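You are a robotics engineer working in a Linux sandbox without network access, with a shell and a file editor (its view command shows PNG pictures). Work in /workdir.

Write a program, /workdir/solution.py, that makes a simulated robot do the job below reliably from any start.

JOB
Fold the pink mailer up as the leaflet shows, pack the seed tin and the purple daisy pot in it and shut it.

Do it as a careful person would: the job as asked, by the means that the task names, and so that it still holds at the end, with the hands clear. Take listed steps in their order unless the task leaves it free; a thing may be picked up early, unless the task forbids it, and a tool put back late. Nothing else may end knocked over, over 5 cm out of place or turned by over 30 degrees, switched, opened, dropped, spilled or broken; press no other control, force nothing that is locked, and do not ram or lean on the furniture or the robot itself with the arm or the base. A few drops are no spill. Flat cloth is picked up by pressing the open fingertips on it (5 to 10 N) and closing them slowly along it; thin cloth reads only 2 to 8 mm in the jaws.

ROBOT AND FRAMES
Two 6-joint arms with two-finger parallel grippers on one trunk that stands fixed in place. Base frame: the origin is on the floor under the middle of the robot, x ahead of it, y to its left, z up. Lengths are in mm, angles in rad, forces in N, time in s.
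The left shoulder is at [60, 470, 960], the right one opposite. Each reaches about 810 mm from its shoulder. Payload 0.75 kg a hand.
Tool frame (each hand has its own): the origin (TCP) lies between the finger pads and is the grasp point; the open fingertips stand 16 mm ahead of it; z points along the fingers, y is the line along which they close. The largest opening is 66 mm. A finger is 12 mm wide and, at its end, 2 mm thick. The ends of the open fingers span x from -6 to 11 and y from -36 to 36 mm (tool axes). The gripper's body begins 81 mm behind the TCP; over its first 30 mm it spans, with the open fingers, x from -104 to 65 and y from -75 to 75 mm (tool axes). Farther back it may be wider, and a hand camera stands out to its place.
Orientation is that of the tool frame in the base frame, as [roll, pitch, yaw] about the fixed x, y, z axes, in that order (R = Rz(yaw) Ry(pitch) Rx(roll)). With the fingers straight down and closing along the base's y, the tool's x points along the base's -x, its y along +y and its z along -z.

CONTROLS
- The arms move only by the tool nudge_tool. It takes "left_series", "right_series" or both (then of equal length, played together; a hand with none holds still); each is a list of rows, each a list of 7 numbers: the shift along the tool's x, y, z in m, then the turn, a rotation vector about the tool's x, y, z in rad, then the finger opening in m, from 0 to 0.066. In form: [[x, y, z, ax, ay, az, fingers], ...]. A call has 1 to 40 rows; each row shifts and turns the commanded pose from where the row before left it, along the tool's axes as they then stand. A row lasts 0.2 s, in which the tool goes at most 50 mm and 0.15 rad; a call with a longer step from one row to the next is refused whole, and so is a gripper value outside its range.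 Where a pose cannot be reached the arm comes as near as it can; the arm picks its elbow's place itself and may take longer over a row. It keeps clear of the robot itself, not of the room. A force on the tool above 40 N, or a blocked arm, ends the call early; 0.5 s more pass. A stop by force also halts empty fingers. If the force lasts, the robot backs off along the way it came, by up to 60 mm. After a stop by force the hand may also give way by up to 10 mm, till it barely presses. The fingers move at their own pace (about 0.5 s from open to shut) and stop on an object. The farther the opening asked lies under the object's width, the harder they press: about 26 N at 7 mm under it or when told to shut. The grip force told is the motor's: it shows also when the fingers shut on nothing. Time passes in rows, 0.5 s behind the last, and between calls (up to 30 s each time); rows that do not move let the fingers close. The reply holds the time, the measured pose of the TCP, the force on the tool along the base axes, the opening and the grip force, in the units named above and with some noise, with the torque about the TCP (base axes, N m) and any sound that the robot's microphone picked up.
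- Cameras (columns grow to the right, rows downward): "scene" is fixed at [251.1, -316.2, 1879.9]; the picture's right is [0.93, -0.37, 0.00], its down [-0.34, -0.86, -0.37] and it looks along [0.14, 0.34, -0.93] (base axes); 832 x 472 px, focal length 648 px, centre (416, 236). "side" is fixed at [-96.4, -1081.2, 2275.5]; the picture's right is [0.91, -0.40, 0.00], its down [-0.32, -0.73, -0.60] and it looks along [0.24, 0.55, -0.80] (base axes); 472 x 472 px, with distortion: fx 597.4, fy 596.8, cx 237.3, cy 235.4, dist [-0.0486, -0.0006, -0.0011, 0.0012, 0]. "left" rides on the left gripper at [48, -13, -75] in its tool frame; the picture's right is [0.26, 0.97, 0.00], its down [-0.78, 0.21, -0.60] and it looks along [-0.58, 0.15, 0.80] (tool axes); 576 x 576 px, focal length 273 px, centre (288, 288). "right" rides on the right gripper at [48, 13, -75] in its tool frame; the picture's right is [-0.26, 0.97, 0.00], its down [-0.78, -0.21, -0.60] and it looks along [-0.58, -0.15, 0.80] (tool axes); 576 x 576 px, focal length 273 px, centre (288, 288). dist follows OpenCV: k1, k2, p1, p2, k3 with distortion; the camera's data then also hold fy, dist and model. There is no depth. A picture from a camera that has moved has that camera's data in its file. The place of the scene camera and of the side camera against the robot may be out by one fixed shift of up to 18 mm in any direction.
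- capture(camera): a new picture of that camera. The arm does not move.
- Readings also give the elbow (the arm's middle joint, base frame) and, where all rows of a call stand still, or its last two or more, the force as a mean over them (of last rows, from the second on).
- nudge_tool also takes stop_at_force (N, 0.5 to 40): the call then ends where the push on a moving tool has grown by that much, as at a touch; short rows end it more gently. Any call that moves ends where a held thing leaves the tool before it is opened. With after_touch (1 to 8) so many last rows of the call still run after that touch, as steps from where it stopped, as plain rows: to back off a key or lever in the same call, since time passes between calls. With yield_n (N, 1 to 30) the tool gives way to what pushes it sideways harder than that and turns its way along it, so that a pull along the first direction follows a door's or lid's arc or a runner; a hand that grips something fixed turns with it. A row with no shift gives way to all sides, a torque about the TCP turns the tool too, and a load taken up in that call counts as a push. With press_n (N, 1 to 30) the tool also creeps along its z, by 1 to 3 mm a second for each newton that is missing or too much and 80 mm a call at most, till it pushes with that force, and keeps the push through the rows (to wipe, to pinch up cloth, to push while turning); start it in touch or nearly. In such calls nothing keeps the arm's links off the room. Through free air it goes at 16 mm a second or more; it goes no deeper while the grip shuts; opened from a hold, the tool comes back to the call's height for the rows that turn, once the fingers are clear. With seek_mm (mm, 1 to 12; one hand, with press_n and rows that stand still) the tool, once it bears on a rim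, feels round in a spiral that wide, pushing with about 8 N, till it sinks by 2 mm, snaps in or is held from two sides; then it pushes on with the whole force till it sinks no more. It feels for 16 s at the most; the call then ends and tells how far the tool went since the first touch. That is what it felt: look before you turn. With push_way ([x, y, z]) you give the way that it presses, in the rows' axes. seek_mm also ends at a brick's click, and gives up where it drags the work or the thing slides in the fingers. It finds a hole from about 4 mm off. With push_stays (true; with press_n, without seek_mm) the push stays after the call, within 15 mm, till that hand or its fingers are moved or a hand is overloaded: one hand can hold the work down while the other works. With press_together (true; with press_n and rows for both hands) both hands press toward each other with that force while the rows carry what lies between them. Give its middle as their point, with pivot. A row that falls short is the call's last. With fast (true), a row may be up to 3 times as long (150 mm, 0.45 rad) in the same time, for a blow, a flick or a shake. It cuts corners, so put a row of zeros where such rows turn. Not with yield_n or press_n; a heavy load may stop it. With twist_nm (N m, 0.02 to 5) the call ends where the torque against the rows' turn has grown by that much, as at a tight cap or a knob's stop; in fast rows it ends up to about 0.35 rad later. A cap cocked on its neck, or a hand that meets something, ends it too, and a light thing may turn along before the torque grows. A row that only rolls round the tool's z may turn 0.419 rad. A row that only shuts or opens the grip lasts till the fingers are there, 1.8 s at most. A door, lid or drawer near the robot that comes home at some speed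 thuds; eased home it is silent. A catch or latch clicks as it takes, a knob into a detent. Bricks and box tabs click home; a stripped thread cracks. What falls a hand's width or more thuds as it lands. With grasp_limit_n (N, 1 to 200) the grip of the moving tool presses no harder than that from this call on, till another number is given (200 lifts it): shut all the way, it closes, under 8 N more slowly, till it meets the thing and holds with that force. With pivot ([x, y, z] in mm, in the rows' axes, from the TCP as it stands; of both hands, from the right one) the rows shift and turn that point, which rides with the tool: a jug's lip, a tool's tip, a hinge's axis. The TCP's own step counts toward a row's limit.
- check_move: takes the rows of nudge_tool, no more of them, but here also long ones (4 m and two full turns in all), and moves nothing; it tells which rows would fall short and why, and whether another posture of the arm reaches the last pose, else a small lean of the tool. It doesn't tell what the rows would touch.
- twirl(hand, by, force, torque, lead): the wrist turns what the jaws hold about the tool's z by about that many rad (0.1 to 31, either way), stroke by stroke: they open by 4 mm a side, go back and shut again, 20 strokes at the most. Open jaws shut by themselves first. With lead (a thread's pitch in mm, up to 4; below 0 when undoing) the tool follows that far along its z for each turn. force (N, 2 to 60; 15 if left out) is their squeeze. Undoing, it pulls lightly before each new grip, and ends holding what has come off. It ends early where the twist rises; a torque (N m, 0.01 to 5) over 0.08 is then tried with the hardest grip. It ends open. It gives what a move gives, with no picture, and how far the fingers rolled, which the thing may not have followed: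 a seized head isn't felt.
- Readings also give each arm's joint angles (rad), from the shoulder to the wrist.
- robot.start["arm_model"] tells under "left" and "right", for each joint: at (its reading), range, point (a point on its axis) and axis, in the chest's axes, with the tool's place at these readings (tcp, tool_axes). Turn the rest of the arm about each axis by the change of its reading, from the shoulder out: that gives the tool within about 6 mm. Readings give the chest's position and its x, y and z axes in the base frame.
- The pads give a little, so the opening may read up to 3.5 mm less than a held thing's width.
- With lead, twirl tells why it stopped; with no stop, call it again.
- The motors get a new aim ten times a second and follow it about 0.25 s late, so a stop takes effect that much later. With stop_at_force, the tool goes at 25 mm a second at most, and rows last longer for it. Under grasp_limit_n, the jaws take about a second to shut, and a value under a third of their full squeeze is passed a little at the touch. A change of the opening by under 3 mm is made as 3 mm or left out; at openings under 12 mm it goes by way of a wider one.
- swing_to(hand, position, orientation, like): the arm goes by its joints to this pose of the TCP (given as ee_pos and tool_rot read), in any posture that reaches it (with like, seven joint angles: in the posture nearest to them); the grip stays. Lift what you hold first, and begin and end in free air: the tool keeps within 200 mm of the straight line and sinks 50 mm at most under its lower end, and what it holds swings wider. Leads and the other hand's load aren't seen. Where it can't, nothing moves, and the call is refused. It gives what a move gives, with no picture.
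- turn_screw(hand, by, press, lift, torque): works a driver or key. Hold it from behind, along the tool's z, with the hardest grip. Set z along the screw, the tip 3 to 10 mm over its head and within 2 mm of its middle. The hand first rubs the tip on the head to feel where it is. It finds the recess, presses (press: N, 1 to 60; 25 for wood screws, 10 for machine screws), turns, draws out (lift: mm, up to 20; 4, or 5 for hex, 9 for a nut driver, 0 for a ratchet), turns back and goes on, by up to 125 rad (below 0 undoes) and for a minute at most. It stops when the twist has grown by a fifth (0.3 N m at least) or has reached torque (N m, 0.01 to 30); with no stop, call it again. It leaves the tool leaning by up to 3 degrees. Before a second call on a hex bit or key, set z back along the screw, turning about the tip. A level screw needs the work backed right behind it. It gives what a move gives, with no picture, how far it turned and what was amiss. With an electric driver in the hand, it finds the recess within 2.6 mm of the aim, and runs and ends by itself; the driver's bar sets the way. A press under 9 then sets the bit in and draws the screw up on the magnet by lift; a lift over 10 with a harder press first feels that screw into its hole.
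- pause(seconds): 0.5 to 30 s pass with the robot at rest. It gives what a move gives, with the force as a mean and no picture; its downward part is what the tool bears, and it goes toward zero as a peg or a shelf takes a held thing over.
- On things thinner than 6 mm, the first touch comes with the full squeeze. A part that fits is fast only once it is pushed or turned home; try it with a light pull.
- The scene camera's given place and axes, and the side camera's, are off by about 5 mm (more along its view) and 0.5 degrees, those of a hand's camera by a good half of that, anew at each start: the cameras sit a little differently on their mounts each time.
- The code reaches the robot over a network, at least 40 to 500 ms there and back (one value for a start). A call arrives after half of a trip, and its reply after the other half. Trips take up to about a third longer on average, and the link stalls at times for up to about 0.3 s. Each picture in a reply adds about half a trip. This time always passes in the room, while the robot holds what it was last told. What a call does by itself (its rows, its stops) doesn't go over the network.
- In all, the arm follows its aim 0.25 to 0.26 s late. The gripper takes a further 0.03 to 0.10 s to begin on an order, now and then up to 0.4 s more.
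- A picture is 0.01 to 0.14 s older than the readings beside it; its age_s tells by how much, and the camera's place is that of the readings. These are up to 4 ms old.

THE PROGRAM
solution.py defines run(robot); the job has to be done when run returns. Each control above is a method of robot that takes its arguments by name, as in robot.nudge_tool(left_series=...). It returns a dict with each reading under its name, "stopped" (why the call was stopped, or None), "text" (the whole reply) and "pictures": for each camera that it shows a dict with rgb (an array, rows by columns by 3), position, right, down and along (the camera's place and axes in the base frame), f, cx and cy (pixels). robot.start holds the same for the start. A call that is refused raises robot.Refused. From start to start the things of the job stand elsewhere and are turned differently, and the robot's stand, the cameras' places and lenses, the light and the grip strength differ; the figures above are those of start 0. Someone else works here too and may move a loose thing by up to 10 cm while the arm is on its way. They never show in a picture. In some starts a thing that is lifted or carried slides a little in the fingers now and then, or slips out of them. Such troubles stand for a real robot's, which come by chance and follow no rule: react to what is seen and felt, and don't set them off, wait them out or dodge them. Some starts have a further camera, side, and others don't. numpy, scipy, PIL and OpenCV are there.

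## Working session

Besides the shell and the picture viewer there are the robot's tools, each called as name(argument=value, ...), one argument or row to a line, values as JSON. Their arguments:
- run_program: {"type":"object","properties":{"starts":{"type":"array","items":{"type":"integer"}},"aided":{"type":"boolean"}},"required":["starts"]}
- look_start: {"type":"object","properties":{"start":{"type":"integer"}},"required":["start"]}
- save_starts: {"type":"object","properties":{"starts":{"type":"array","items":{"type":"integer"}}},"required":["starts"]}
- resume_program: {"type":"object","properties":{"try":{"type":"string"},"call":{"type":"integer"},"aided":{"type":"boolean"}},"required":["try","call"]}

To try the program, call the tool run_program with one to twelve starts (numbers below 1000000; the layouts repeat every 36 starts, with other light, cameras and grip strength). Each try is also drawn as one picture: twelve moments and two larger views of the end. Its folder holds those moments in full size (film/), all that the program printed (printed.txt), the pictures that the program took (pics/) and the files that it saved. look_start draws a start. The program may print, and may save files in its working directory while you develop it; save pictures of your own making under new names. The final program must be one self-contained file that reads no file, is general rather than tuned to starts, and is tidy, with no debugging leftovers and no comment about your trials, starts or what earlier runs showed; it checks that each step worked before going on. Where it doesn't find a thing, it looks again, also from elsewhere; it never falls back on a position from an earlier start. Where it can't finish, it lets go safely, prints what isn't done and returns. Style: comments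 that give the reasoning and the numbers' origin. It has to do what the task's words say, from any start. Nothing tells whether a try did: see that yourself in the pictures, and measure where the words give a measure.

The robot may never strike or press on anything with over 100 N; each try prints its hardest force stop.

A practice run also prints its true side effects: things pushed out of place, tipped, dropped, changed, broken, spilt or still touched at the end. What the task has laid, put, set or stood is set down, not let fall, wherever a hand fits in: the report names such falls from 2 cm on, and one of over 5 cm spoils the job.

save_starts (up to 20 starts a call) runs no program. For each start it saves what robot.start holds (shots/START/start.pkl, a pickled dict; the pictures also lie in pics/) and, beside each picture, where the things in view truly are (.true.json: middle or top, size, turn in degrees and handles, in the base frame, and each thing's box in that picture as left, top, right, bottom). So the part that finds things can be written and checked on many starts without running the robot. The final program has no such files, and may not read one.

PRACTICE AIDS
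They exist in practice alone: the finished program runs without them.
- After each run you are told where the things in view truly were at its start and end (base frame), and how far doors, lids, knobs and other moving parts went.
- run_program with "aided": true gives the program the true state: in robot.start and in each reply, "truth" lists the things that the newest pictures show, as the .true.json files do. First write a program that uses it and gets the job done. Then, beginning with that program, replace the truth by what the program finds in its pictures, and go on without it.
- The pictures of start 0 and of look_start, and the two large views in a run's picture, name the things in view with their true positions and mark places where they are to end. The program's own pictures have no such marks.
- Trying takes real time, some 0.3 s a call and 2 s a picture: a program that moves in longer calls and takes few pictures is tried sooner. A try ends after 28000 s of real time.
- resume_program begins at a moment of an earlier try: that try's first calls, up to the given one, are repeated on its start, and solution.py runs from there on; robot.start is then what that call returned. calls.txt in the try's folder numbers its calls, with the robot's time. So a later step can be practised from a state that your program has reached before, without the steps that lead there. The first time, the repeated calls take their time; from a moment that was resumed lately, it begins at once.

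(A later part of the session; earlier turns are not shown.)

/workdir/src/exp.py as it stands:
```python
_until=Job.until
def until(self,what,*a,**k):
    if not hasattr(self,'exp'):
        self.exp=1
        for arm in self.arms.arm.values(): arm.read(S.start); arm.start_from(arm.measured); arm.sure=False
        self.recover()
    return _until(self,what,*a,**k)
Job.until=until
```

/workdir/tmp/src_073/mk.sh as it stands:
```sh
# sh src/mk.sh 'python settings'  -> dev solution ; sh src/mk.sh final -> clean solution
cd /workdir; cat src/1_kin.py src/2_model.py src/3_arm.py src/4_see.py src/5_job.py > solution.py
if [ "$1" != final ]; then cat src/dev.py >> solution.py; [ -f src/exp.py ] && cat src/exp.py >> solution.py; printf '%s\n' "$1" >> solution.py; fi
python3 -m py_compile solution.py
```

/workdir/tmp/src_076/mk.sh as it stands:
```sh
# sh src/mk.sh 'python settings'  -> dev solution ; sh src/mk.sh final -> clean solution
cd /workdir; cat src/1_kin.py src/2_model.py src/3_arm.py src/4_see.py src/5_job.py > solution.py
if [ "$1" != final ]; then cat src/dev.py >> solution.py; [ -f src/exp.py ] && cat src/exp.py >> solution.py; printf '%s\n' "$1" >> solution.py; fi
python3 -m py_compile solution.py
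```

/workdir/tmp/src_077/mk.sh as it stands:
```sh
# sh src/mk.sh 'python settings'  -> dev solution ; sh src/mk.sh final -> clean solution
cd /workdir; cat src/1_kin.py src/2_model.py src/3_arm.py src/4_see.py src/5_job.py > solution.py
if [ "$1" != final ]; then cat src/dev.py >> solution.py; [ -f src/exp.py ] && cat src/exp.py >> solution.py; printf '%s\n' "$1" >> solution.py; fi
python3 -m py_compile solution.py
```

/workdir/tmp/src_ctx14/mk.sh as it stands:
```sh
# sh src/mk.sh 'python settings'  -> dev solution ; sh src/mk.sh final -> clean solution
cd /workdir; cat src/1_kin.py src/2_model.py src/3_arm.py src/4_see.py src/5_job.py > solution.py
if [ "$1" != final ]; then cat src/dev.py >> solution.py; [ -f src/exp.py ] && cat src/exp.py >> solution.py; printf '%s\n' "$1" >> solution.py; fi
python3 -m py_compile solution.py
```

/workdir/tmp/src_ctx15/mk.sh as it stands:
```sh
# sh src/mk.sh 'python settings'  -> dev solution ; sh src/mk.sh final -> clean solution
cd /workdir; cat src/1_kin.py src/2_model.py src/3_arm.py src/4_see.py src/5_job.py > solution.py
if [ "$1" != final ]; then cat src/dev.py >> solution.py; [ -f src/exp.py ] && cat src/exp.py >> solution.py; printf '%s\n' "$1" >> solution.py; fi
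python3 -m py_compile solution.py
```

View /workdir/runs/079_start123/film.png

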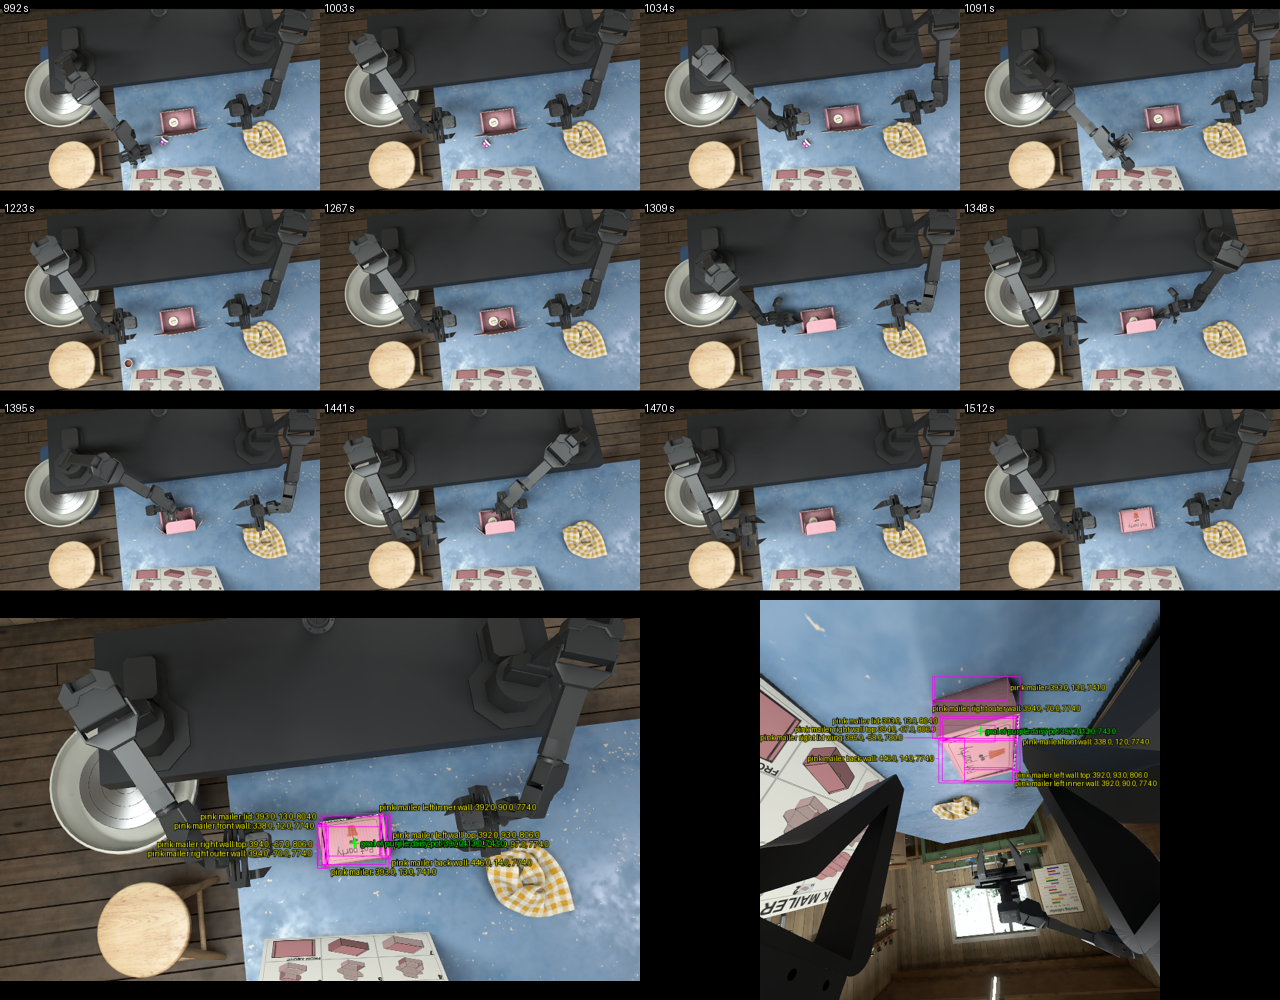

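```bash
cd /workdir; mv src/exp.py tmp/exp_resume.py; cp -r src tmp/src_079; sh src/mk.sh "AIDED_LOOK=False; AIDED_THINGS=False"; tail -2 solution.py | cut -c1-100; df -h /workdir | tail -1; du -sh runs
```

```text
    pickle.dump(S.trace, open('trace.pkl', 'wb'))
AIDED_LOOK=False; AIDED_THINGS=False
/dev/vda        252G  9.3G   72G  12% /
7.6G	runs
```

run_program(
  starts=[117,125,126,127,128,129,130,131,132,133,134,135],
  aided=true,
)

```text
start 117: the program ran to its end; ended at 1207 s after 645 calls; force stops 0; side effects: none; picture: runs/080_start117/film.png
truly, at the start (base frame, mm): pink mailer middle [345.0, 169.0, 741.0], turned -55.0 degrees; seed tin middle [329.0, -58.0, 749.0], turned -116.0 degrees; pink mailer inside top [349.0, 171.0, 743.0], turned -55.0 degrees; purple daisy pot middle [543.0, -61.0, 758.0], turned -2.0 degrees; pink mailer left lid wing middle [430.0, 346.0, 741.0], turned to 0.0 degrees (shut 90.0, open 0.0); pink mailer lid middle [485.0, 268.0, 741.0], turned to -0.0 degrees (shut 90.0, open 0.0); pink mailer tuck flap middle [552.0, 315.0, 741.0], turned to -0.0 degrees (shut 90.0, open 0.0); pink mailer left back ear middle [355.0, 303.0, 741.0], turned to 0.0 degrees (shut 90.0, open 0.0); pink mailer back wall middle [416.0, 219.0, 741.0], turned to -0.0 degrees (shut 90.0, open 0.0); tea towel middle [533.0, 496.0, 758.0], its own corners [[526.0, 510.0, 741.0], [480.0, 404.0, 745.0], [488.0, 411.0, 754.0], [641.0, 572.0, 741.0]], 30% lying open; pink mailer right lid wing middle [541.0, 189.0, 741.0], turned to 0.0 degrees (shut 90.0, open 0.0); pink mailer left outer wall middle [278.0, 263.0, 741.0], turned to -0.0 degrees (shut 90.0, open 0.0); pink mailer left wall top middle [258.0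, 293.0, 741.0], turned to 0.0 degrees (shut 90.0, open 0.0); pink mailer right back ear middle [475.0, 133.0, 741.0], turned to 0.0 degrees (shut 90.0, open 0.0); pink mailer left inner wall middle [237.0, 321.0, 741.0], turned to 0.0 degrees (shut 90.0, open 0.0); pink mailer right outer wall middle [412.0, 74.0, 741.0], turned to -0.0 degrees (shut 90.0, open 0.0)
truly, at the end (base frame, mm): pink mailer middle [385.0, 22.0, 741.0], turned -91.0 degrees; seed tin middle [381.0, 5.0, 752.0], turned -125.0 degrees; pink mailer inside top [389.0, 22.0, 743.0], turned -91.0 degrees; purple daisy pot middle [404.0, 52.0, 761.0], turned 7.0 degrees; pink mailer right wall top middle [383.0, -58.0, 806.0], turned to 92.9 degrees (shut 90.0, open 0.0); pink mailer left wall top middle [386.0, 102.0, 806.0], turned to 93.0 degrees (shut 90.0, open 0.0); pink mailer right outer wall middle [383.0, -61.0, 774.0], turned to 89.6 degrees (shut 90.0, open 0.0); pink mailer left outer wall middle [386.0, 106.0, 774.0], turned to 89.6 degrees (shut 90.0, open 0.0); pink mailer right lid wing middle [385.0, -49.0, 780.0], turned to 92.3 degrees (shut 90.0, open 0.0); pink mailer right back ear middle [413.0, -59.0, 772.0], turned to 89.5 degrees (shut 90.0, open 0.0); pink mailer left lid wing middle [387.0, 93.0, 780.0], turned to 93.1 degrees (shut 90.0, open 0.0); pink mailer right inner wall middle [383.0, -54.0, 774.0], turned to 86.5 degrees (shut 90.0, open 0.0); pink mailer left back ear middle [415.0, 102.0, 772.0], turned to 89.5 degrees (shut 90.0, open 0.0); pink mailer left inner wall middle [386.0, 98.0, 774.0], turned to 86.4 degrees (shut 90.0, open 0.0); pink mailer right front ear middle [353.0, -57.0, 773.0], turned to 89.5 degrees (shut 90.0, open 0.0); pink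 mailer lid middle [385.0, 22.0, 804.0], turned to 91.4 degrees (shut 90.0, open 0.0)
truly, parts that move: pink mailer left lid wing turns from 90 (shut) to 0 (open) degrees: 0 at the start, -4.7 to 172 on the way, 93.1 at the end; pink mailer lid turns from 90 (shut) to 0 (open) degrees: -0 at the start, -9.8 to 91.4 on the way, 91.4 at the end; pink mailer tuck flap turns from 90 (shut) to 0 (open) degrees: -0 at the start, -0.6 to 103.9 on the way, 88.2 at the end; pink mailer left back ear turns from 90 (shut) to 0 (open) degrees: 0 at the start, -17.8 to 172 on the way, 89.5 at the end; pink mailer back wall turns from 90 (shut) to 0 (open) degrees: -0 at the start, -0 to 149.8 on the way, 90.5 at the end; pink mailer right lid wing turns from 90 (shut) to 0 (open) degrees: 0 at the start, 0 to 172 on the way, 92.3 at the end; pink mailer left outer wall turns from 90 (shut) to 0 (open) degrees: -0 at the start, -0.1 to 90.6 on the way, 89.6 at the end; pink mailer left wall top turns from 90 (shut) to 0 (open) degrees: 0 at the start, 0 to 95.7 on the way, 93 at the end

start 125: the program ran to its end; ended at 1399 s after 674 calls; force stops 0; side effects: none; picture: runs/080_start125/film.png
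truly, at the start (base frame, mm): pink mailer middle [406.0, 121.0, 741.0], turned -63.0 degrees; seed tin middle [353.0, -91.0, 749.0], turned 126.0 degrees; pink mailer inside top [410.0, 122.0, 743.0], turned -63.0 degrees; purple daisy pot middle [446.0, -182.0, 758.0], turned -42.0 degrees; pink mailer right front ear middle [377.0, -10.0, 741.0], turned to -0.0 degrees (shut 90.0, open 0.0); pink mailer left front ear middle [283.0, 175.0, 741.0], turned to -0.0 degrees (shut 90.0, open 0.0); pink mailer front wall middle [329.0, 82.0, 741.0], turned to 0.0 degrees (shut 90.0, open 0.0); pink mailer left outer wall middle [354.0, 224.0, 741.0], turned to -0.0 degrees (shut 90.0, open 0.0); pink mailer left wall top middle [337.0, 256.0, 741.0], turned to 0.0 degrees (shut 90.0, open 0.0); pink mailer right inner wall middle [491.0, -46.0, 741.0], turned to 0.0 degrees (shut 90.0, open 0.0); pink mailer right wall top middle [475.0, -15.0, 741.0], turned to 0.0 degrees (shut 90.0, open 0.0); pink mailer right outer wall middle [459.0, 17.0, 741.0], turned to -0.0 degrees (shut 90.0, open 0.0); pink mailer left inner wall middle [322.0, 287.0, 741.0], turned to 0.0 degrees (shut 90.0, open 0.0); pink mailer left back ear middle [435.0, 252.0, 741.0], turned to 0.0 degrees (shut 90.0, open 0.0); pink mailer back wall middle [483.0, 160.0, 741.0], turned to -0.0 degrees (shut 90.0, open 0.0); pink mailer right back ear middle [529.0, 67.0, 741.0], turned to 0.0 degrees (shut 90.0, open 0.0)
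truly, at the end (base frame, mm): pink mailer middle [400.0, 8.0, 741.0], turned -93.0 degrees; seed tin middle [394.0, -8.0, 752.0], turned 114.0 degrees; pink mailer inside top [404.0, 8.0, 743.0], turned -93.0 degrees; purple daisy pot middle [420.0, 36.0, 761.0], turned -35.0 degrees; pink mailer right wall top middle [396.0, -72.0, 806.0], turned to 92.6 degrees (shut 90.0, open 0.0); pink mailer left wall top middle [405.0, 88.0, 806.0], turned to 93.1 degrees (shut 90.0, open 0.0); pink mailer right outer wall middle [396.0, -75.0, 774.0], turned to 89.6 degrees (shut 90.0, open 0.0); pink mailer right back ear middle [425.0, -74.0, 772.0], turned to 89.6 degrees (shut 90.0, open 0.0); pink mailer right lid wing middle [398.0, -63.0, 780.0], turned to 93.0 degrees (shut 90.0, open 0.0); pink mailer left outer wall middle [405.0, 91.0, 774.0], turned to 89.6 degrees (shut 90.0, open 0.0); pink mailer right inner wall middle [396.0, -68.0, 774.0], turned to 86.8 degrees (shut 90.0, open 0.0); pink mailer left lid wing middle [406.0, 79.0, 780.0], turned to 92.3 degrees (shut 90.0, open 0.0); pink mailer left inner wall middle [405.0, 84.0, 774.0], turned to 86.2 degrees (shut 90.0, open 0.0); pink mailer right front ear middle [365.0, -70.0, 773.0], turned to 89.8 degrees (shut 90.0, open 0.0); pink mailer left back ear middle [435.0, 86.0, 772.0], turned to 90.0 degrees (shut 90.0, open 0.0); pink mailer left front ear middle [375.0, 89.0, 773.0], turned to 90.0 degrees (shut 90.0, open 0.0)
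truly, parts that move: pink mailer right front ear turns from 90 (shut) to 0 (open) degrees: -0 at the start, -11.4 to 172 on the way, 89.8 at the end; pink mailer left front ear turns from 90 (shut) to 0 (open) degrees: -0 at the start, -11 to 172 on the way, 90 at the end; pink mailer front wall turns from 90 (shut) to 0 (open) degrees: 0 at the start, 0 to 143.1 on the way, 89.2 at the end; pink mailer left outer wall turns from 90 (shut) to 0 (open) degrees: -0 at the start, -0 to 90.7 on the way, 89.6 at the end; pink mailer left wall top turns from 90 (shut) to 0 (open) degrees: 0 at the start, 0 to 94.3 on the way, 93.1 at the end; pink mailer right inner wall turns from 90 (shut) to 0 (open) degrees: 0 at the start, -0.1 to 109.6 on the way, 86.8 at the end; pink mailer right wall top turns from 90 (shut) to 0 (open) degrees: 0 at the start, 0 to 99 on the way, 92.6 at the end; pink mailer right outer wall turns from 90 (shut) to 0 (open) degrees: -0 at the start, -0.1 to 90.5 on the way, 89.6 at the end

start 126: the program ran to its end; ended at 1284 s after 670 calls; force stops 0; side effects: none; picture: runs/080_start126/film.png
truly, at the start (base frame, mm): pink mailer middle [236.0, 3.0, 741.0], turned -98.0 degrees; seed tin middle [274.0, -280.0, 749.0], turned 0.0 degrees; pink mailer inside top [240.0, 3.0, 743.0], turned -98.0 degrees; purple daisy pot middle [469.0, -247.0, 758.0], turned 94.0 degrees; pink mailer back wall middle [322.0, -9.0, 741.0], turned to -0.0 degrees (shut 90.0, open 0.0); pink mailer left back ear middle [336.0, 94.0, 741.0], turned to 0.0 degrees (shut 90.0, open 0.0); pink mailer lid middle [406.0, -21.0, 741.0], turned to -0.0 degrees (shut 90.0, open 0.0); pink mailer left lid wing middle [420.0, 73.0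, 741.0], turned to 0.0 degrees (shut 90.0, open 0.0); pink mailer left outer wall middle [253.0, 118.0, 741.0], turned to -0.0 degrees (shut 90.0, open 0.0); pink mailer right inner wall middle [209.0, -182.0, 741.0], turned to 0.0 degrees (shut 90.0, open 0.0); pink mailer right back ear middle [306.0, -112.0, 741.0], turned to 0.0 degrees (shut 90.0, open 0.0); pink mailer tuck flap middle [486.0, -33.0, 741.0], turned to -0.0 degrees (shut 90.0, open 0.0); pink mailer right lid wing middle [392.0, -116.0, 741.0], turned to 0.0 degrees (shut 90.0, open 0.0); pink mailer left wall top middle [258.0, 154.0, 741.0], turned to 0.0 degrees (shut 90.0, open 0.0); pink mailer right wall top middle [214.0, -147.0, 741.0], turned to 0.0 degrees (shut 90.0, open 0.0); pink mailer left inner wall middle [263.0, 188.0, 741.0], turned to 0.0 degrees (shut 90.0, open 0.0)
truly, at the end (base frame, mm): pink mailer middle [397.0, 20.0, 741.0], turned -91.0 degrees; seed tin middle [392.0, 0.0, 752.0], turned -17.0 degrees; pink mailer inside top [401.0, 20.0, 743.0], turned -91.0 degrees; purple daisy pot middle [411.0, 58.0, 761.0], turned 99.0 degrees; pink mailer right wall top middle [396.0, -60.0, 806.0], turned to 91.3 degrees (shut 90.0, open 0.0); pink mailer left wall top middle [398.0, 100.0, 806.0], turned to 93.2 degrees (shut 90.0, open 0.0); pink mailer right outer wall middle [396.0, -63.0, 774.0], turned to 89.6 degrees (shut 90.0, open 0.0); pink mailer left outer wall middle [398.0, 104.0, 774.0], turned to 89.6 degrees (shut 90.0, open 0.0); pink mailer right lid wing middle [397.0, -51.0, 780.0], turned to 92.6 degrees (shut 90.0, open 0.0); pink mailer right back ear middle [425.0, -60.0, 772.0], turned to 89.5 degrees (shut 90.0, open 0.0); pink mailer left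 lid wing middle [400.0, 91.0, 780.0], turned to 93.6 degrees (shut 90.0, open 0.0); pink mailer right inner wall middle [396.0, -56.0, 774.0], turned to 88.1 degrees (shut 90.0, open 0.0); pink mailer left back ear middle [428.0, 100.0, 772.0], turned to 89.5 degrees (shut 90.0, open 0.0); pink mailer left inner wall middle [398.0, 96.0, 774.0], turned to 86.2 degrees (shut 90.0, open 0.0); tea towel middle [483.0, 396.0, 758.0], its own corners [[476.0, 409.0, 741.0], [430.0, 304.0, 745.0], [438.0, 311.0, 754.0], [591.0, 472.0, 741.0]], 30% lying open; pink mailer lid middle [397.0, 20.0, 804.0], turned to 91.5 degrees (shut 90.0, open 0.0)
truly, parts that move: pink mailer back wall turns from 90 (shut) to 0 (open) degrees: -0 at the start, -0 to 149.6 on the way, 90.4 at the end; pink mailer left back ear turns from 90 (shut) to 0 (open) degrees: 0 at the start, -18.2 to 172 on the way, 89.5 at the end; pink mailer lid turns from 90 (shut) to 0 (open) degrees: -0 at the start, -9.7 to 91.5 on the way, 91.5 at the end; pink mailer left lid wing turns from 90 (shut) to 0 (open) degrees: 0 at the start, -3.9 to 172 on the way, 93.6 at the end; pink mailer left outer wall turns from 90 (shut) to 0 (open) degrees: -0 at the start, -0 to 90.5 on the way, 89.6 at the end; pink mailer right inner wall turns from 90 (shut) to 0 (open) degrees: 0 at the start, 0 to 109.5 on the way, 88.1 at the end; pink mailer right back ear turns from 90 (shut) to 0 (open) degrees: 0 at the start, -29.3 to 172 on the way, 89.5 at the end; pink mailer tuck flap turns from 90 (shut) to 0 (open) degrees: -0 at the start, -0.5 to 103.4 on the way, 88.1 at the end

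start 127: the program ran to its end; ended at 1284 s after 729 calls; force stops 0; side effects: none; picture: runs/080_start127/film.png
truly, at the start (base frame, mm): pink mailer middle [347.0, 144.0, 741.0], turned -57.0 degrees; seed tin middle [525.0, -200.0, 749.0], turned 171.0 degrees; pink mailer inside top [350.0, 146.0, 743.0], turned -57.0 degrees; purple daisy pot middle [540.0, -74.0, 758.0], turned 115.0 degrees; pink mailer front wall middle [275.0, 97.0, 741.0], turned to 0.0 degrees (shut 90.0, open 0.0); pink mailer left outer wall middle [283.0, 241.0, 741.0], turned to -0.0 degrees (shut 90.0, open 0.0); pink mailer back wall middle [420.0, 191.0, 741.0], turned to -0.0 degrees (shut 90.0, open 0.0); pink mailer left front ear middle [219.0, 184.0, 741.0], turned to -0.0 degrees (shut 90.0, open 0.0); pink mailer right outer wall middle [411.0, 47.0, 741.0], turned to -0.0 degrees (shut 90.0, open 0.0); pink mailer right front ear middle [333.0, 10.0, 741.0], turned to -0.0 degrees (shut 90.0, open 0.0); pink mailer left back ear middle [361.0, 277.0, 741.0], turned to 0.0 degrees (shut 90.0, open 0.0); pink mailer left wall top middle [264.0, 271.0, 741.0], turned to 0.0 degrees (shut 90.0, open 0.0); pink mailer right back ear middle [475.0, 104.0, 741.0], turned to 0.0 degrees (shut 90.0, open 0.0); pink mailer right wall top middle [430.0, 17.0, 741.0], turned to 0.0 degrees (shut 90.0, open 0.0); pink mailer left inner wall middle [244.0, 300.0, 741.0], turned to 0.0 degrees (shut 90.0, open 0.0); pink mailer lid middle [490.0, 238.0, 741.0], turned to -0.0 degrees (shut 90.0, open 0.0)
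truly, at the end (base frame, mm): pink mailer middle [386.0, 20.0, 741.0], turned -91.0 degrees; seed tin middle [384.0, 4.0, 752.0], turned 161.0 degrees; pink mailer inside top [390.0, 20.0, 743.0], turned -91.0 degrees; purple daisy pot middle [406.0, 49.0, 761.0], turned 124.0 degrees; pink mailer right wall top middle [384.0, -60.0, 807.0], turned to 88.8 degrees (shut 90.0, open 0.0); pink mailer left wall top middle [387.0, 100.0, 806.0], turned to 93.1 degrees (shut 90.0, open 0.0); pink mailer right outer wall middle [384.0, -64.0, 774.0], turned to 89.6 degrees (shut 90.0, open 0.0); pink mailer right lid wing middle [386.0, -51.0, 780.0], turned to 91.7 degrees (shut 90.0, open 0.0); pink mailer left outer wall middle [387.0, 103.0, 774.0], turned to 89.6 degrees (shut 90.0, open 0.0); pink mailer right back ear middle [414.0, -61.0, 772.0], turned to 89.5 degrees (shut 90.0, open 0.0); pink mailer right inner wall middle [385.0, -56.0, 775.0], turned to 90.6 degrees (shut 90.0, open 0.0); pink mailer left lid wing middle [389.0, 91.0, 780.0], turned to 93.0 degrees (shut 90.0, open 0.0); pink mailer left back ear middle [417.0, 99.0, 772.0], turned to 90.0 degrees (shut 90.0, open 0.0); pink mailer left inner wall middle [387.0, 96.0, 774.0], turned to 86.2 degrees (shut 90.0, open 0.0); pink mailer right front ear middle [354.0, -60.0, 773.0], turned to 89.5 degrees (shut 90.0, open 0.0); pink mailer left front ear middle [357.0, 100.0, 773.0], turned to 89.9 degrees (shut 90.0, open 0.0)
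truly, parts that move: pink mailer front wall turns from 90 (shut) to 0 (open) degrees: 0 at the start, 0 to 143.7 on the way, 89.2 at the end; pink mailer left outer wall turns from 90 (shut) to 0 (open) degrees: -0 at the start, -0 to 90.6 on the way, 89.6 at the end; pink mailer back wall turns from 90 (shut) to 0 (open) degrees: -0 at the start, -0 to 150.6 on the way, 90 at the end; pink mailer left front ear turns from 90 (shut) to 0 (open) degrees: -0 at the start, -12.2 to 172 on the way, 89.9 at the end; pink mailer right outer wall turns from 90 (shut) to 0 (open) degrees: -0 at the start, -0.1 to 90.4 on the way, 89.6 at the end; pink mailer right front ear turns from 90 (shut) to 0 (open) degrees: -0 at the start, -12.5 to 172 on the way, 89.5 at the end; pink mailer left back ear turns from 90 (shut) to 0 (open) degrees: 0 at the start, -20.2 to 172 on the way, 90 at the end; pink mailer left wall top turns from 90 (shut) to 0 (open) degrees: 0 at the start, 0 to 98 on the way, 93.1 at the end

start 128: the program ran to its end; ended at 1398 s after 685 calls; force stops 0; side effects: none; picture: runs/080_start128/film.png
truly, at the start (base frame, mm): pink mailer middle [261.0, 68.0, 741.0], turned -101.0 degrees; seed tin middle [403.0, -190.0, 749.0], turned -171.0 degrees; pink mailer inside top [265.0, 68.0, 743.0], turned -101.0 degrees; purple daisy pot middle [408.0, -107.0, 758.0], turned -78.0 degrees; pink mailer right back ear middle [325.0, -50.0, 741.0], turned to 0.0 degrees (shut 90.0, open 0.0); pink mailer right inner wall middle [225.0, -115.0, 741.0], turned to 0.0 degrees (shut 90.0, open 0.0); pink mailer right wall top middle [232.0, -81.0, 741.0], turned to 0.0 degrees (shut 90.0, open 0.0); pink mailer right lid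 wing middle [411.0, -59.0, 741.0], turned to 0.0 degrees (shut 90.0, open 0.0); pink mailer right outer wall middle [239.0, -45.0, 741.0], turned to -0.0 degrees (shut 90.0, open 0.0); pink mailer left back ear middle [365.0, 154.0, 741.0], turned to 0.0 degrees (shut 90.0, open 0.0); pink mailer left outer wall middle [284.0, 182.0, 741.0], turned to -0.0 degrees (shut 90.0, open 0.0); pink mailer left wall top middle [291.0, 217.0, 741.0], turned to 0.0 degrees (shut 90.0, open 0.0); pink mailer back wall middle [346.0, 52.0, 741.0], turned to -0.0 degrees (shut 90.0, open 0.0); pink mailer left inner wall middle [297.0, 252.0, 741.0], turned to 0.0 degrees (shut 90.0, open 0.0); pink mailer left lid wing middle [448.0, 129.0, 741.0], turned to 0.0 degrees (shut 90.0, open 0.0); pink mailer left front ear middle [198.0, 187.0, 741.0], turned to -0.0 degrees (shut 90.0, open 0.0)
truly, at the end (base frame, mm): pink mailer middle [383.0, 9.0, 741.0], turned -91.0 degrees; seed tin middle [379.0, -6.0, 752.0], turned 179.0 degrees; pink mailer inside top [387.0, 9.0, 743.0], turned -91.0 degrees; purple daisy pot middle [403.0, 40.0, 761.0], turned -71.0 degrees; pink mailer right wall top middle [382.0, -71.0, 806.0], turned to 92.9 degrees (shut 90.0, open 0.0); pink mailer left wall top middle [384.0, 89.0, 806.0], turned to 93.3 degrees (shut 90.0, open 0.0); pink mailer right outer wall middle [382.0, -75.0, 774.0], turned to 89.6 degrees (shut 90.0, open 0.0); pink mailer left outer wall middle [384.0, 92.0, 774.0], turned to 89.6 degrees (shut 90.0, open 0.0); pink mailer right lid wing middle [384.0, -62.0, 780.0], turned to 92.4 degrees (shut 90.0, open 0.0); pink mailer right back ear middle [412.0, -71.0, 772.0], turned to 89.8 degrees (shut 90.0, open 0.0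); pink mailer left lid wing middle [385.0, 80.0, 780.0], turned to 93.0 degrees (shut 90.0, open 0.0); pink mailer right inner wall middle [383.0, -67.0, 774.0], turned to 86.5 degrees (shut 90.0, open 0.0); pink mailer left back ear middle [413.0, 89.0, 772.0], turned to 89.6 degrees (shut 90.0, open 0.0); pink mailer left inner wall middle [384.0, 85.0, 774.0], turned to 86.0 degrees (shut 90.0, open 0.0); pink mailer right front ear middle [352.0, -71.0, 773.0], turned to 89.5 degrees (shut 90.0, open 0.0); pink mailer left front ear middle [353.0, 89.0, 773.0], turned to 89.7 degrees (shut 90.0, open 0.0)
truly, parts that move: pink mailer right back ear turns from 90 (shut) to 0 (open) degrees: 0 at the start, -29.1 to 172 on the way, 89.8 at the end; pink mailer right inner wall turns from 90 (shut) to 0 (open) degrees: 0 at the start, 0 to 109.4 on the way, 86.5 at the end; pink mailer right wall top turns from 90 (shut) to 0 (open) degrees: 0 at the start, 0 to 98.8 on the way, 92.9 at the end; pink mailer right lid wing turns from 90 (shut) to 0 (open) degrees: 0 at the start, 0 to 172 on the way, 92.4 at the end; pink mailer right outer wall turns from 90 (shut) to 0 (open) degrees: -0 at the start, -0.1 to 90.6 on the way, 89.6 at the end; pink mailer left back ear turns from 90 (shut) to 0 (open) degrees: 0 at the start, -18 to 172 on the way, 89.6 at the end; pink mailer left outer wall turns from 90 (shut) to 0 (open) degrees: -0 at the start, -0 to 90.5 on the way, 89.6 at the end; pink mailer left wall top turns from 90 (shut) to 0 (open) degrees: 0 at the start, 0 to 97.2 on the way, 93.3 at the end

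start 129: the program ran to its end; ended at 1108 s after 636 calls; force stops 0; side effects: none; picture: runs/080_start129/film.png
truly, at the start (base frame, mm): pink mailer middle [344.0, 71.0, 741.0], turned -89.0 degrees; seed tin middle [460.0, -129.0, 749.0], turned 55.0 degrees; pink mailer inside top [348.0, 71.0, 743.0], turned -89.0 degrees; purple daisy pot middle [611.0, -109.0, 758.0], turned -142.0 degrees; pink mailer front wall middle [258.0, 70.0, 741.0], turned to -0.0 degrees (shut 90.0, open 0.0); pink mailer left front ear middle [257.0, 174.0, 741.0], turned to -0.0 degrees (shut 90.0, open 0.0); pink mailer left outer wall middle [342.0, 187.0, 741.0], turned to -0.0 degrees (shut 90.0, open 0.0); pink mailer right front ear middle [260.0, -34.0, 741.0], turned to -0.0 degrees (shut 90.0, open 0.0); pink mailer left wall top middle [341.0, 223.0, 741.0], turned to 0.0 degrees (shut 90.0, open 0.0); pink mailer right outer wall middle [345.0, -45.0, 741.0], turned to -0.0 degrees (shut 90.0, open 0.0); pink mailer back wall middle [430.0, 73.0, 741.0], turned to -0.0 degrees (shut 90.0, open 0.0); pink mailer left back ear middle [427.0, 176.0, 741.0], turned to 0.0 degrees (shut 90.0, open 0.0); pink mailer left inner wall middle [341.0, 258.0, 741.0], turned to 0.0 degrees (shut 90.0, open 0.0); pink mailer right wall top middle [346.0, -80.0, 741.0], turned to 0.0 degrees (shut 90.0, open 0.0); pink mailer right back ear middle [430.0, -31.0, 741.0], turned to 0.0 degrees (shut 90.0, open 0.0); pink mailer right inner wall middle [347.0, -116.0, 741.0], turned to 0.0 degrees (shut 90.0, open 0.0)
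truly, at the end (base frame, mm): pink mailer middle [391.0, 16.0, 741.0], turned -92.0 degrees; seed tin middle [386.0, 1.0, 752.0], turned 43.0 degrees; pink mailer inside top [395.0, 16.0, 743.0], turned -92.0 degrees; purple daisy pot middle [409.0, 45.0, 761.0], turned -145.0 degrees; pink mailer right wall top middle [388.0, -64.0, 807.0], turned to 88.8 degrees (shut 90.0, open 0.0); pink mailer left wall top middle [394.0, 96.0, 806.0], turned to 92.9 degrees (shut 90.0, open 0.0); pink mailer right outer wall middle [388.0, -68.0, 774.0], turned to 89.6 degrees (shut 90.0, open 0.0); pink mailer right back ear middle [418.0, -65.0, 772.0], turned to 89.5 degrees (shut 90.0, open 0.0); pink mailer left outer wall middle [394.0, 99.0, 774.0], turned to 89.6 degrees (shut 90.0, open 0.0); pink mailer right lid wing middle [390.0, -55.0, 780.0], turned to 91.8 degrees (shut 90.0, open 0.0); pink mailer right inner wall middle [389.0, -60.0, 775.0], turned to 90.6 degrees (shut 90.0, open 0.0); pink mailer left lid wing middle [395.0, 87.0, 780.0], turned to 91.8 degrees (shut 90.0, open 0.0); pink mailer left inner wall middle [394.0, 92.0, 774.0], turned to 86.5 degrees (shut 90.0, open 0.0); pink mailer left back ear middle [424.0, 95.0, 772.0], turned to 89.5 degrees (shut 90.0, open 0.0); pink mailer right front ear middle [358.0, -63.0, 773.0], turned to 89.5 degrees (shut 90.0, open 0.0); pink mailer left front ear middle [364.0, 97.0, 773.0], turned to 89.5 degrees (shut 90.0, open 0.0)
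truly, parts that move: pink mailer front wall turns from 90 (shut) to 0 (open) degrees: -0 at the start, -0 to 142.5 on the way, 89.2 at the end; pink mailer left front ear turns from 90 (shut) to 0 (open) degrees: -0 at the start, -9.6 to 172 on the way, 89.5 at the end; pink mailer left outer wall turns from 90 (shut) to 0 (open) degrees: -0 at the start, -0.2 to 90.5 on the way, 89.6 at the end; pink mailer right front ear turns from 90 (shut) to 0 (open) degrees: -0 at the start, -10.1 to 172 on the way, 89.5 at the end; pink mailer left wall top turns from 90 (shut) to 0 (open) degrees: 0 at the start, 0 to 94.1 on the way, 92.9 at the end; pink mailer right outer wall turns from 90 (shut) to 0 (open) degrees: -0 at the start, -0.6 to 90.4 on the way, 89.6 at the end; pink mailer back wall turns from 90 (shut) to 0 (open) degrees: -0 at the start, -0 to 148 on the way, 90.4 at the end; pink mailer left back ear turns from 90 (shut) to 0 (open) degrees: 0 at the start, -15.2 to 172 on the way, 89.5 at the end

start 130: the program ran to its end; ended at 1402 s after 661 calls; force stops 0; side effects: none; picture: runs/080_start130/film.png
truly, at the start (base frame, mm): pink mailer middle [328.0, 54.0, 741.0], turned -74.0 degrees; seed tin middle [302.0, -198.0, 749.0], turned -1.0 degrees; pink mailer inside top [332.0, 55.0, 743.0], turned -74.0 degrees; purple daisy pot middle [403.0, -301.0, 758.0], turned -44.0 degrees; pink mailer back wall middle [411.0, 78.0, 741.0], turned to -0.0 degrees (shut 90.0, open 0.0); pink mailer left outer wall middle [296.0, 166.0, 741.0], turned to -0.0 degrees (shut 90.0, open 0.0); pink mailer front wall middle [245.0, 31.0, 741.0], turned to 0.0 degrees (shut 90.0, open 0.0); pink mailer left back ear middle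 [381.0, 178.0, 741.0], turned to 0.0 degrees (shut 90.0, open 0.0); pink mailer right outer wall middle [359.0, -57.0, 741.0], turned to -0.0 degrees (shut 90.0, open 0.0); pink mailer left wall top middle [286.0, 200.0, 741.0], turned to 0.0 degrees (shut 90.0, open 0.0); pink mailer left front ear middle [217.0, 131.0, 741.0], turned to -0.0 degrees (shut 90.0, open 0.0); pink mailer right back ear middle [438.0, -22.0, 741.0], turned to 0.0 degrees (shut 90.0, open 0.0); pink mailer lid middle [493.0, 101.0, 741.0], turned to -0.0 degrees (shut 90.0, open 0.0); pink mailer right front ear middle [274.0, -69.0, 741.0], turned to -0.0 degrees (shut 90.0, open 0.0); pink mailer left lid wing middle [466.0, 194.0, 741.0], turned to 0.0 degrees (shut 90.0, open 0.0); pink mailer left inner wall middle [277.0, 234.0, 741.0], turned to 0.0 degrees (shut 90.0, open 0.0)
truly, at the end (base frame, mm): pink mailer middle [378.0, 12.0, 741.0], turned -94.0 degrees; seed tin middle [370.0, -5.0, 752.0], turned -14.0 degrees; pink mailer inside top [382.0, 11.0, 743.0], turned -94.0 degrees; purple daisy pot middle [398.0, 39.0, 761.0], turned -38.0 degrees; pink mailer right wall top middle [373.0, -68.0, 806.0], turned to 92.9 degrees (shut 90.0, open 0.0); pink mailer left wall top middle [383.0, 92.0, 806.0], turned to 93.0 degrees (shut 90.0, open 0.0); pink mailer right outer wall middle [373.0, -72.0, 774.0], turned to 89.6 degrees (shut 90.0, open 0.0); pink mailer right back ear middle [403.0, -70.0, 772.0], turned to 89.5 degrees (shut 90.0, open 0.0); pink mailer left outer wall middle [383.0, 95.0, 774.0], turned to 89.6 degrees (shut 90.0, open 0.0); pink mailer right lid wing middle [375.0, -59.0, 780.0], turned to 93.2 degrees (shut 90.0, open 0.0); pink mailer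 right inner wall middle [373.0, -65.0, 774.0], turned to 86.5 degrees (shut 90.0, open 0.0); pink mailer left lid wing middle [384.0, 82.0, 780.0], turned to 92.8 degrees (shut 90.0, open 0.0); pink mailer left inner wall middle [383.0, 88.0, 774.0], turned to 86.4 degrees (shut 90.0, open 0.0); pink mailer left back ear middle [412.0, 90.0, 772.0], turned to 89.9 degrees (shut 90.0, open 0.0); pink mailer left front ear middle [352.0, 93.0, 773.0], turned to 90.0 degrees (shut 90.0, open 0.0); pink mailer right front ear middle [343.0, -67.0, 773.0], turned to 89.5 degrees (shut 90.0, open 0.0)
truly, parts that move: pink mailer back wall turns from 90 (shut) to 0 (open) degrees: -0 at the start, -0 to 152.6 on the way, 90.3 at the end; pink mailer left outer wall turns from 90 (shut) to 0 (open) degrees: -0 at the start, -0 to 90.6 on the way, 89.6 at the end; pink mailer front wall turns from 90 (shut) to 0 (open) degrees: 0 at the start, 0 to 143.5 on the way, 89.2 at the end; pink mailer left back ear turns from 90 (shut) to 0 (open) degrees: 0 at the start, -22.3 to 172 on the way, 89.9 at the end; pink mailer right outer wall turns from 90 (shut) to 0 (open) degrees: -0 at the start, -0.1 to 90.4 on the way, 89.6 at the end; pink mailer left wall top turns from 90 (shut) to 0 (open) degrees: 0 at the start, 0 to 97.3 on the way, 93 at the end; pink mailer left front ear turns from 90 (shut) to 0 (open) degrees: -0 at the start, -11.3 to 172 on the way, 90 at the end; pink mailer right back ear turns from 90 (shut) to 0 (open) degrees: 0 at the start, -39.4 to 172 on the way, 89.5 at the end

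start 131: the program ran to its end; ended at 1165 s after 638 calls; force stops 0; side effects: none; picture: runs/080_start131/film.png
truly, at the start (base frame, mm): pink mailer middle [269.0, 154.0, 741.0], turned -112.0 degrees; seed tin middle [335.0, -85.0, 749.0], turned -164.0 degrees; pink mailer inside top [273.0, 152.0, 743.0], turned -112.0 degrees; purple daisy pot middle [467.0, -118.0, 758.0], turned 121.0 degrees; pink mailer left back ear middle [386.0, 219.0, 741.0], turned to 0.0 degrees (shut 90.0, open 0.0); pink mailer back wall middle [350.0, 122.0, 741.0], turned to -0.0 degrees (shut 90.0, open 0.0); pink mailer right lid wing middle [393.0, 1.0, 741.0], turned to 0.0 degrees (shut 90.0, open 0.0); pink mailer right back ear middle [310.0, 26.0, 741.0], turned to 0.0 degrees (shut 90.0, open 0.0); pink mailer left lid wing middle [464.0, 180.0, 741.0], turned to 0.0 degrees (shut 90.0, open 0.0); pink mailer left outer wall middle [312.0, 262.0, 741.0], turned to -0.0 degrees (shut 90.0, open 0.0); pink mailer lid middle [429.0, 91.0, 741.0], turned to -0.0 degrees (shut 90.0, open 0.0); pink mailer left wall top middle [325.0, 295.0, 741.0], turned to 0.0 degrees (shut 90.0, open 0.0); pink mailer right inner wall middle [200.0, -20.0, 741.0], turned to 0.0 degrees (shut 90.0, open 0.0); pink mailer left inner wall middle [338.0, 328.0, 741.0], turned to 0.0 degrees (shut 90.0, open 0.0); pink mailer right wall top middle [213.0, 12.0, 741.0], turned to 0.0 degrees (shut 90.0, open 0.0); pink mailer right outer wall middle [226.0, 46.0, 741.0], turned to -0.0 degrees (shut 90.0, open 0.0)
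truly, at the end (base frame, mm): pink mailer middle [385.0, 17.0, 741.0], turned -90.0 degrees; seed tin middle [378.0, -1.0, 752.0], turned -174.0 degrees; pink mailer inside top [389.0, 17.0, 743.0], turned -90.0 degrees; purple daisy pot middle [404.0, 46.0, 761.0], turned 130.0 degrees; pink mailer right wall top middle [385.0, -64.0, 806.0], turned to 93.0 degrees (shut 90.0, open 0.0); pink mailer left wall top middle [385.0, 97.0, 806.0], turned to 93.2 degrees (shut 90.0, open 0.0); pink mailer right outer wall middle [385.0, -67.0, 774.0], turned to 89.6 degrees (shut 90.0, open 0.0); pink mailer left outer wall middle [385.0, 100.0, 774.0], turned to 89.6 degrees (shut 90.0, open 0.0); pink mailer right back ear middle [415.0, -64.0, 772.0], turned to 89.5 degrees (shut 90.0, open 0.0); pink mailer right lid wing middle [386.0, -54.0, 780.0], turned to 93.5 degrees (shut 90.0, open 0.0); pink mailer left lid wing middle [387.0, 88.0, 780.0], turned to 92.0 degrees (shut 90.0, open 0.0); pink mailer right inner wall middle [385.0, -60.0, 774.0], turned to 86.4 degrees (shut 90.0, open 0.0); pink mailer left back ear middle [415.0, 96.0, 772.0], turned to 90.0 degrees (shut 90.0, open 0.0); pink mailer left inner wall middle [385.0, 93.0, 774.0], turned to 86.1 degrees (shut 90.0, open 0.0); pink mailer right front ear middle [355.0, -63.0, 773.0], turned to 89.8 degrees (shut 90.0, open 0.0); pink mailer left front ear middle [355.0, 97.0, 773.0], turned to 89.7 degrees (shut 90.0, open 0.0)
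truly, parts that move: pink mailer left back ear turns from 90 (shut) to 0 (open) degrees: 0 at the start, -15.6 to 172 on the way, 90 at the end; pink mailer back wall turns from 90 (shut) to 0 (open) degrees: -0 at the start, -0 to 149 on the way, 90.3 at the end; pink mailer right lid wing turns from 90 (shut) to 0 (open) degrees: 0 at the start, 0 to 172 on the way, 93.5 at the end; pink mailer right back ear turns from 90 (shut) to 0 (open) degrees: 0 at the start, -27.3 to 172 on the way, 89.5 at the end; pink mailer left lid wing turns from 90 (shut) to 0 (open) degrees: 0 at the start, -3.3 to 172 on the way, 92 at the end; pink mailer left outer wall turns from 90 (shut) to 0 (open) degrees: -0 at the start, -0 to 90.5 on the way, 89.6 at the end; pink mailer lid turns from 90 (shut) to 0 (open) degrees: -0 at the start, -8.7 to 91.4 on the way, 91.3 at the end; pink mailer left wall top turns from 90 (shut) to 0 (open) degrees: 0 at the start, 0 to 94.5 on the way, 93.2 at the end

start 132: the program ran to its end; ended at 1216 s after 665 calls; force stops 0; side effects: none; picture: runs/080_start132/film.png
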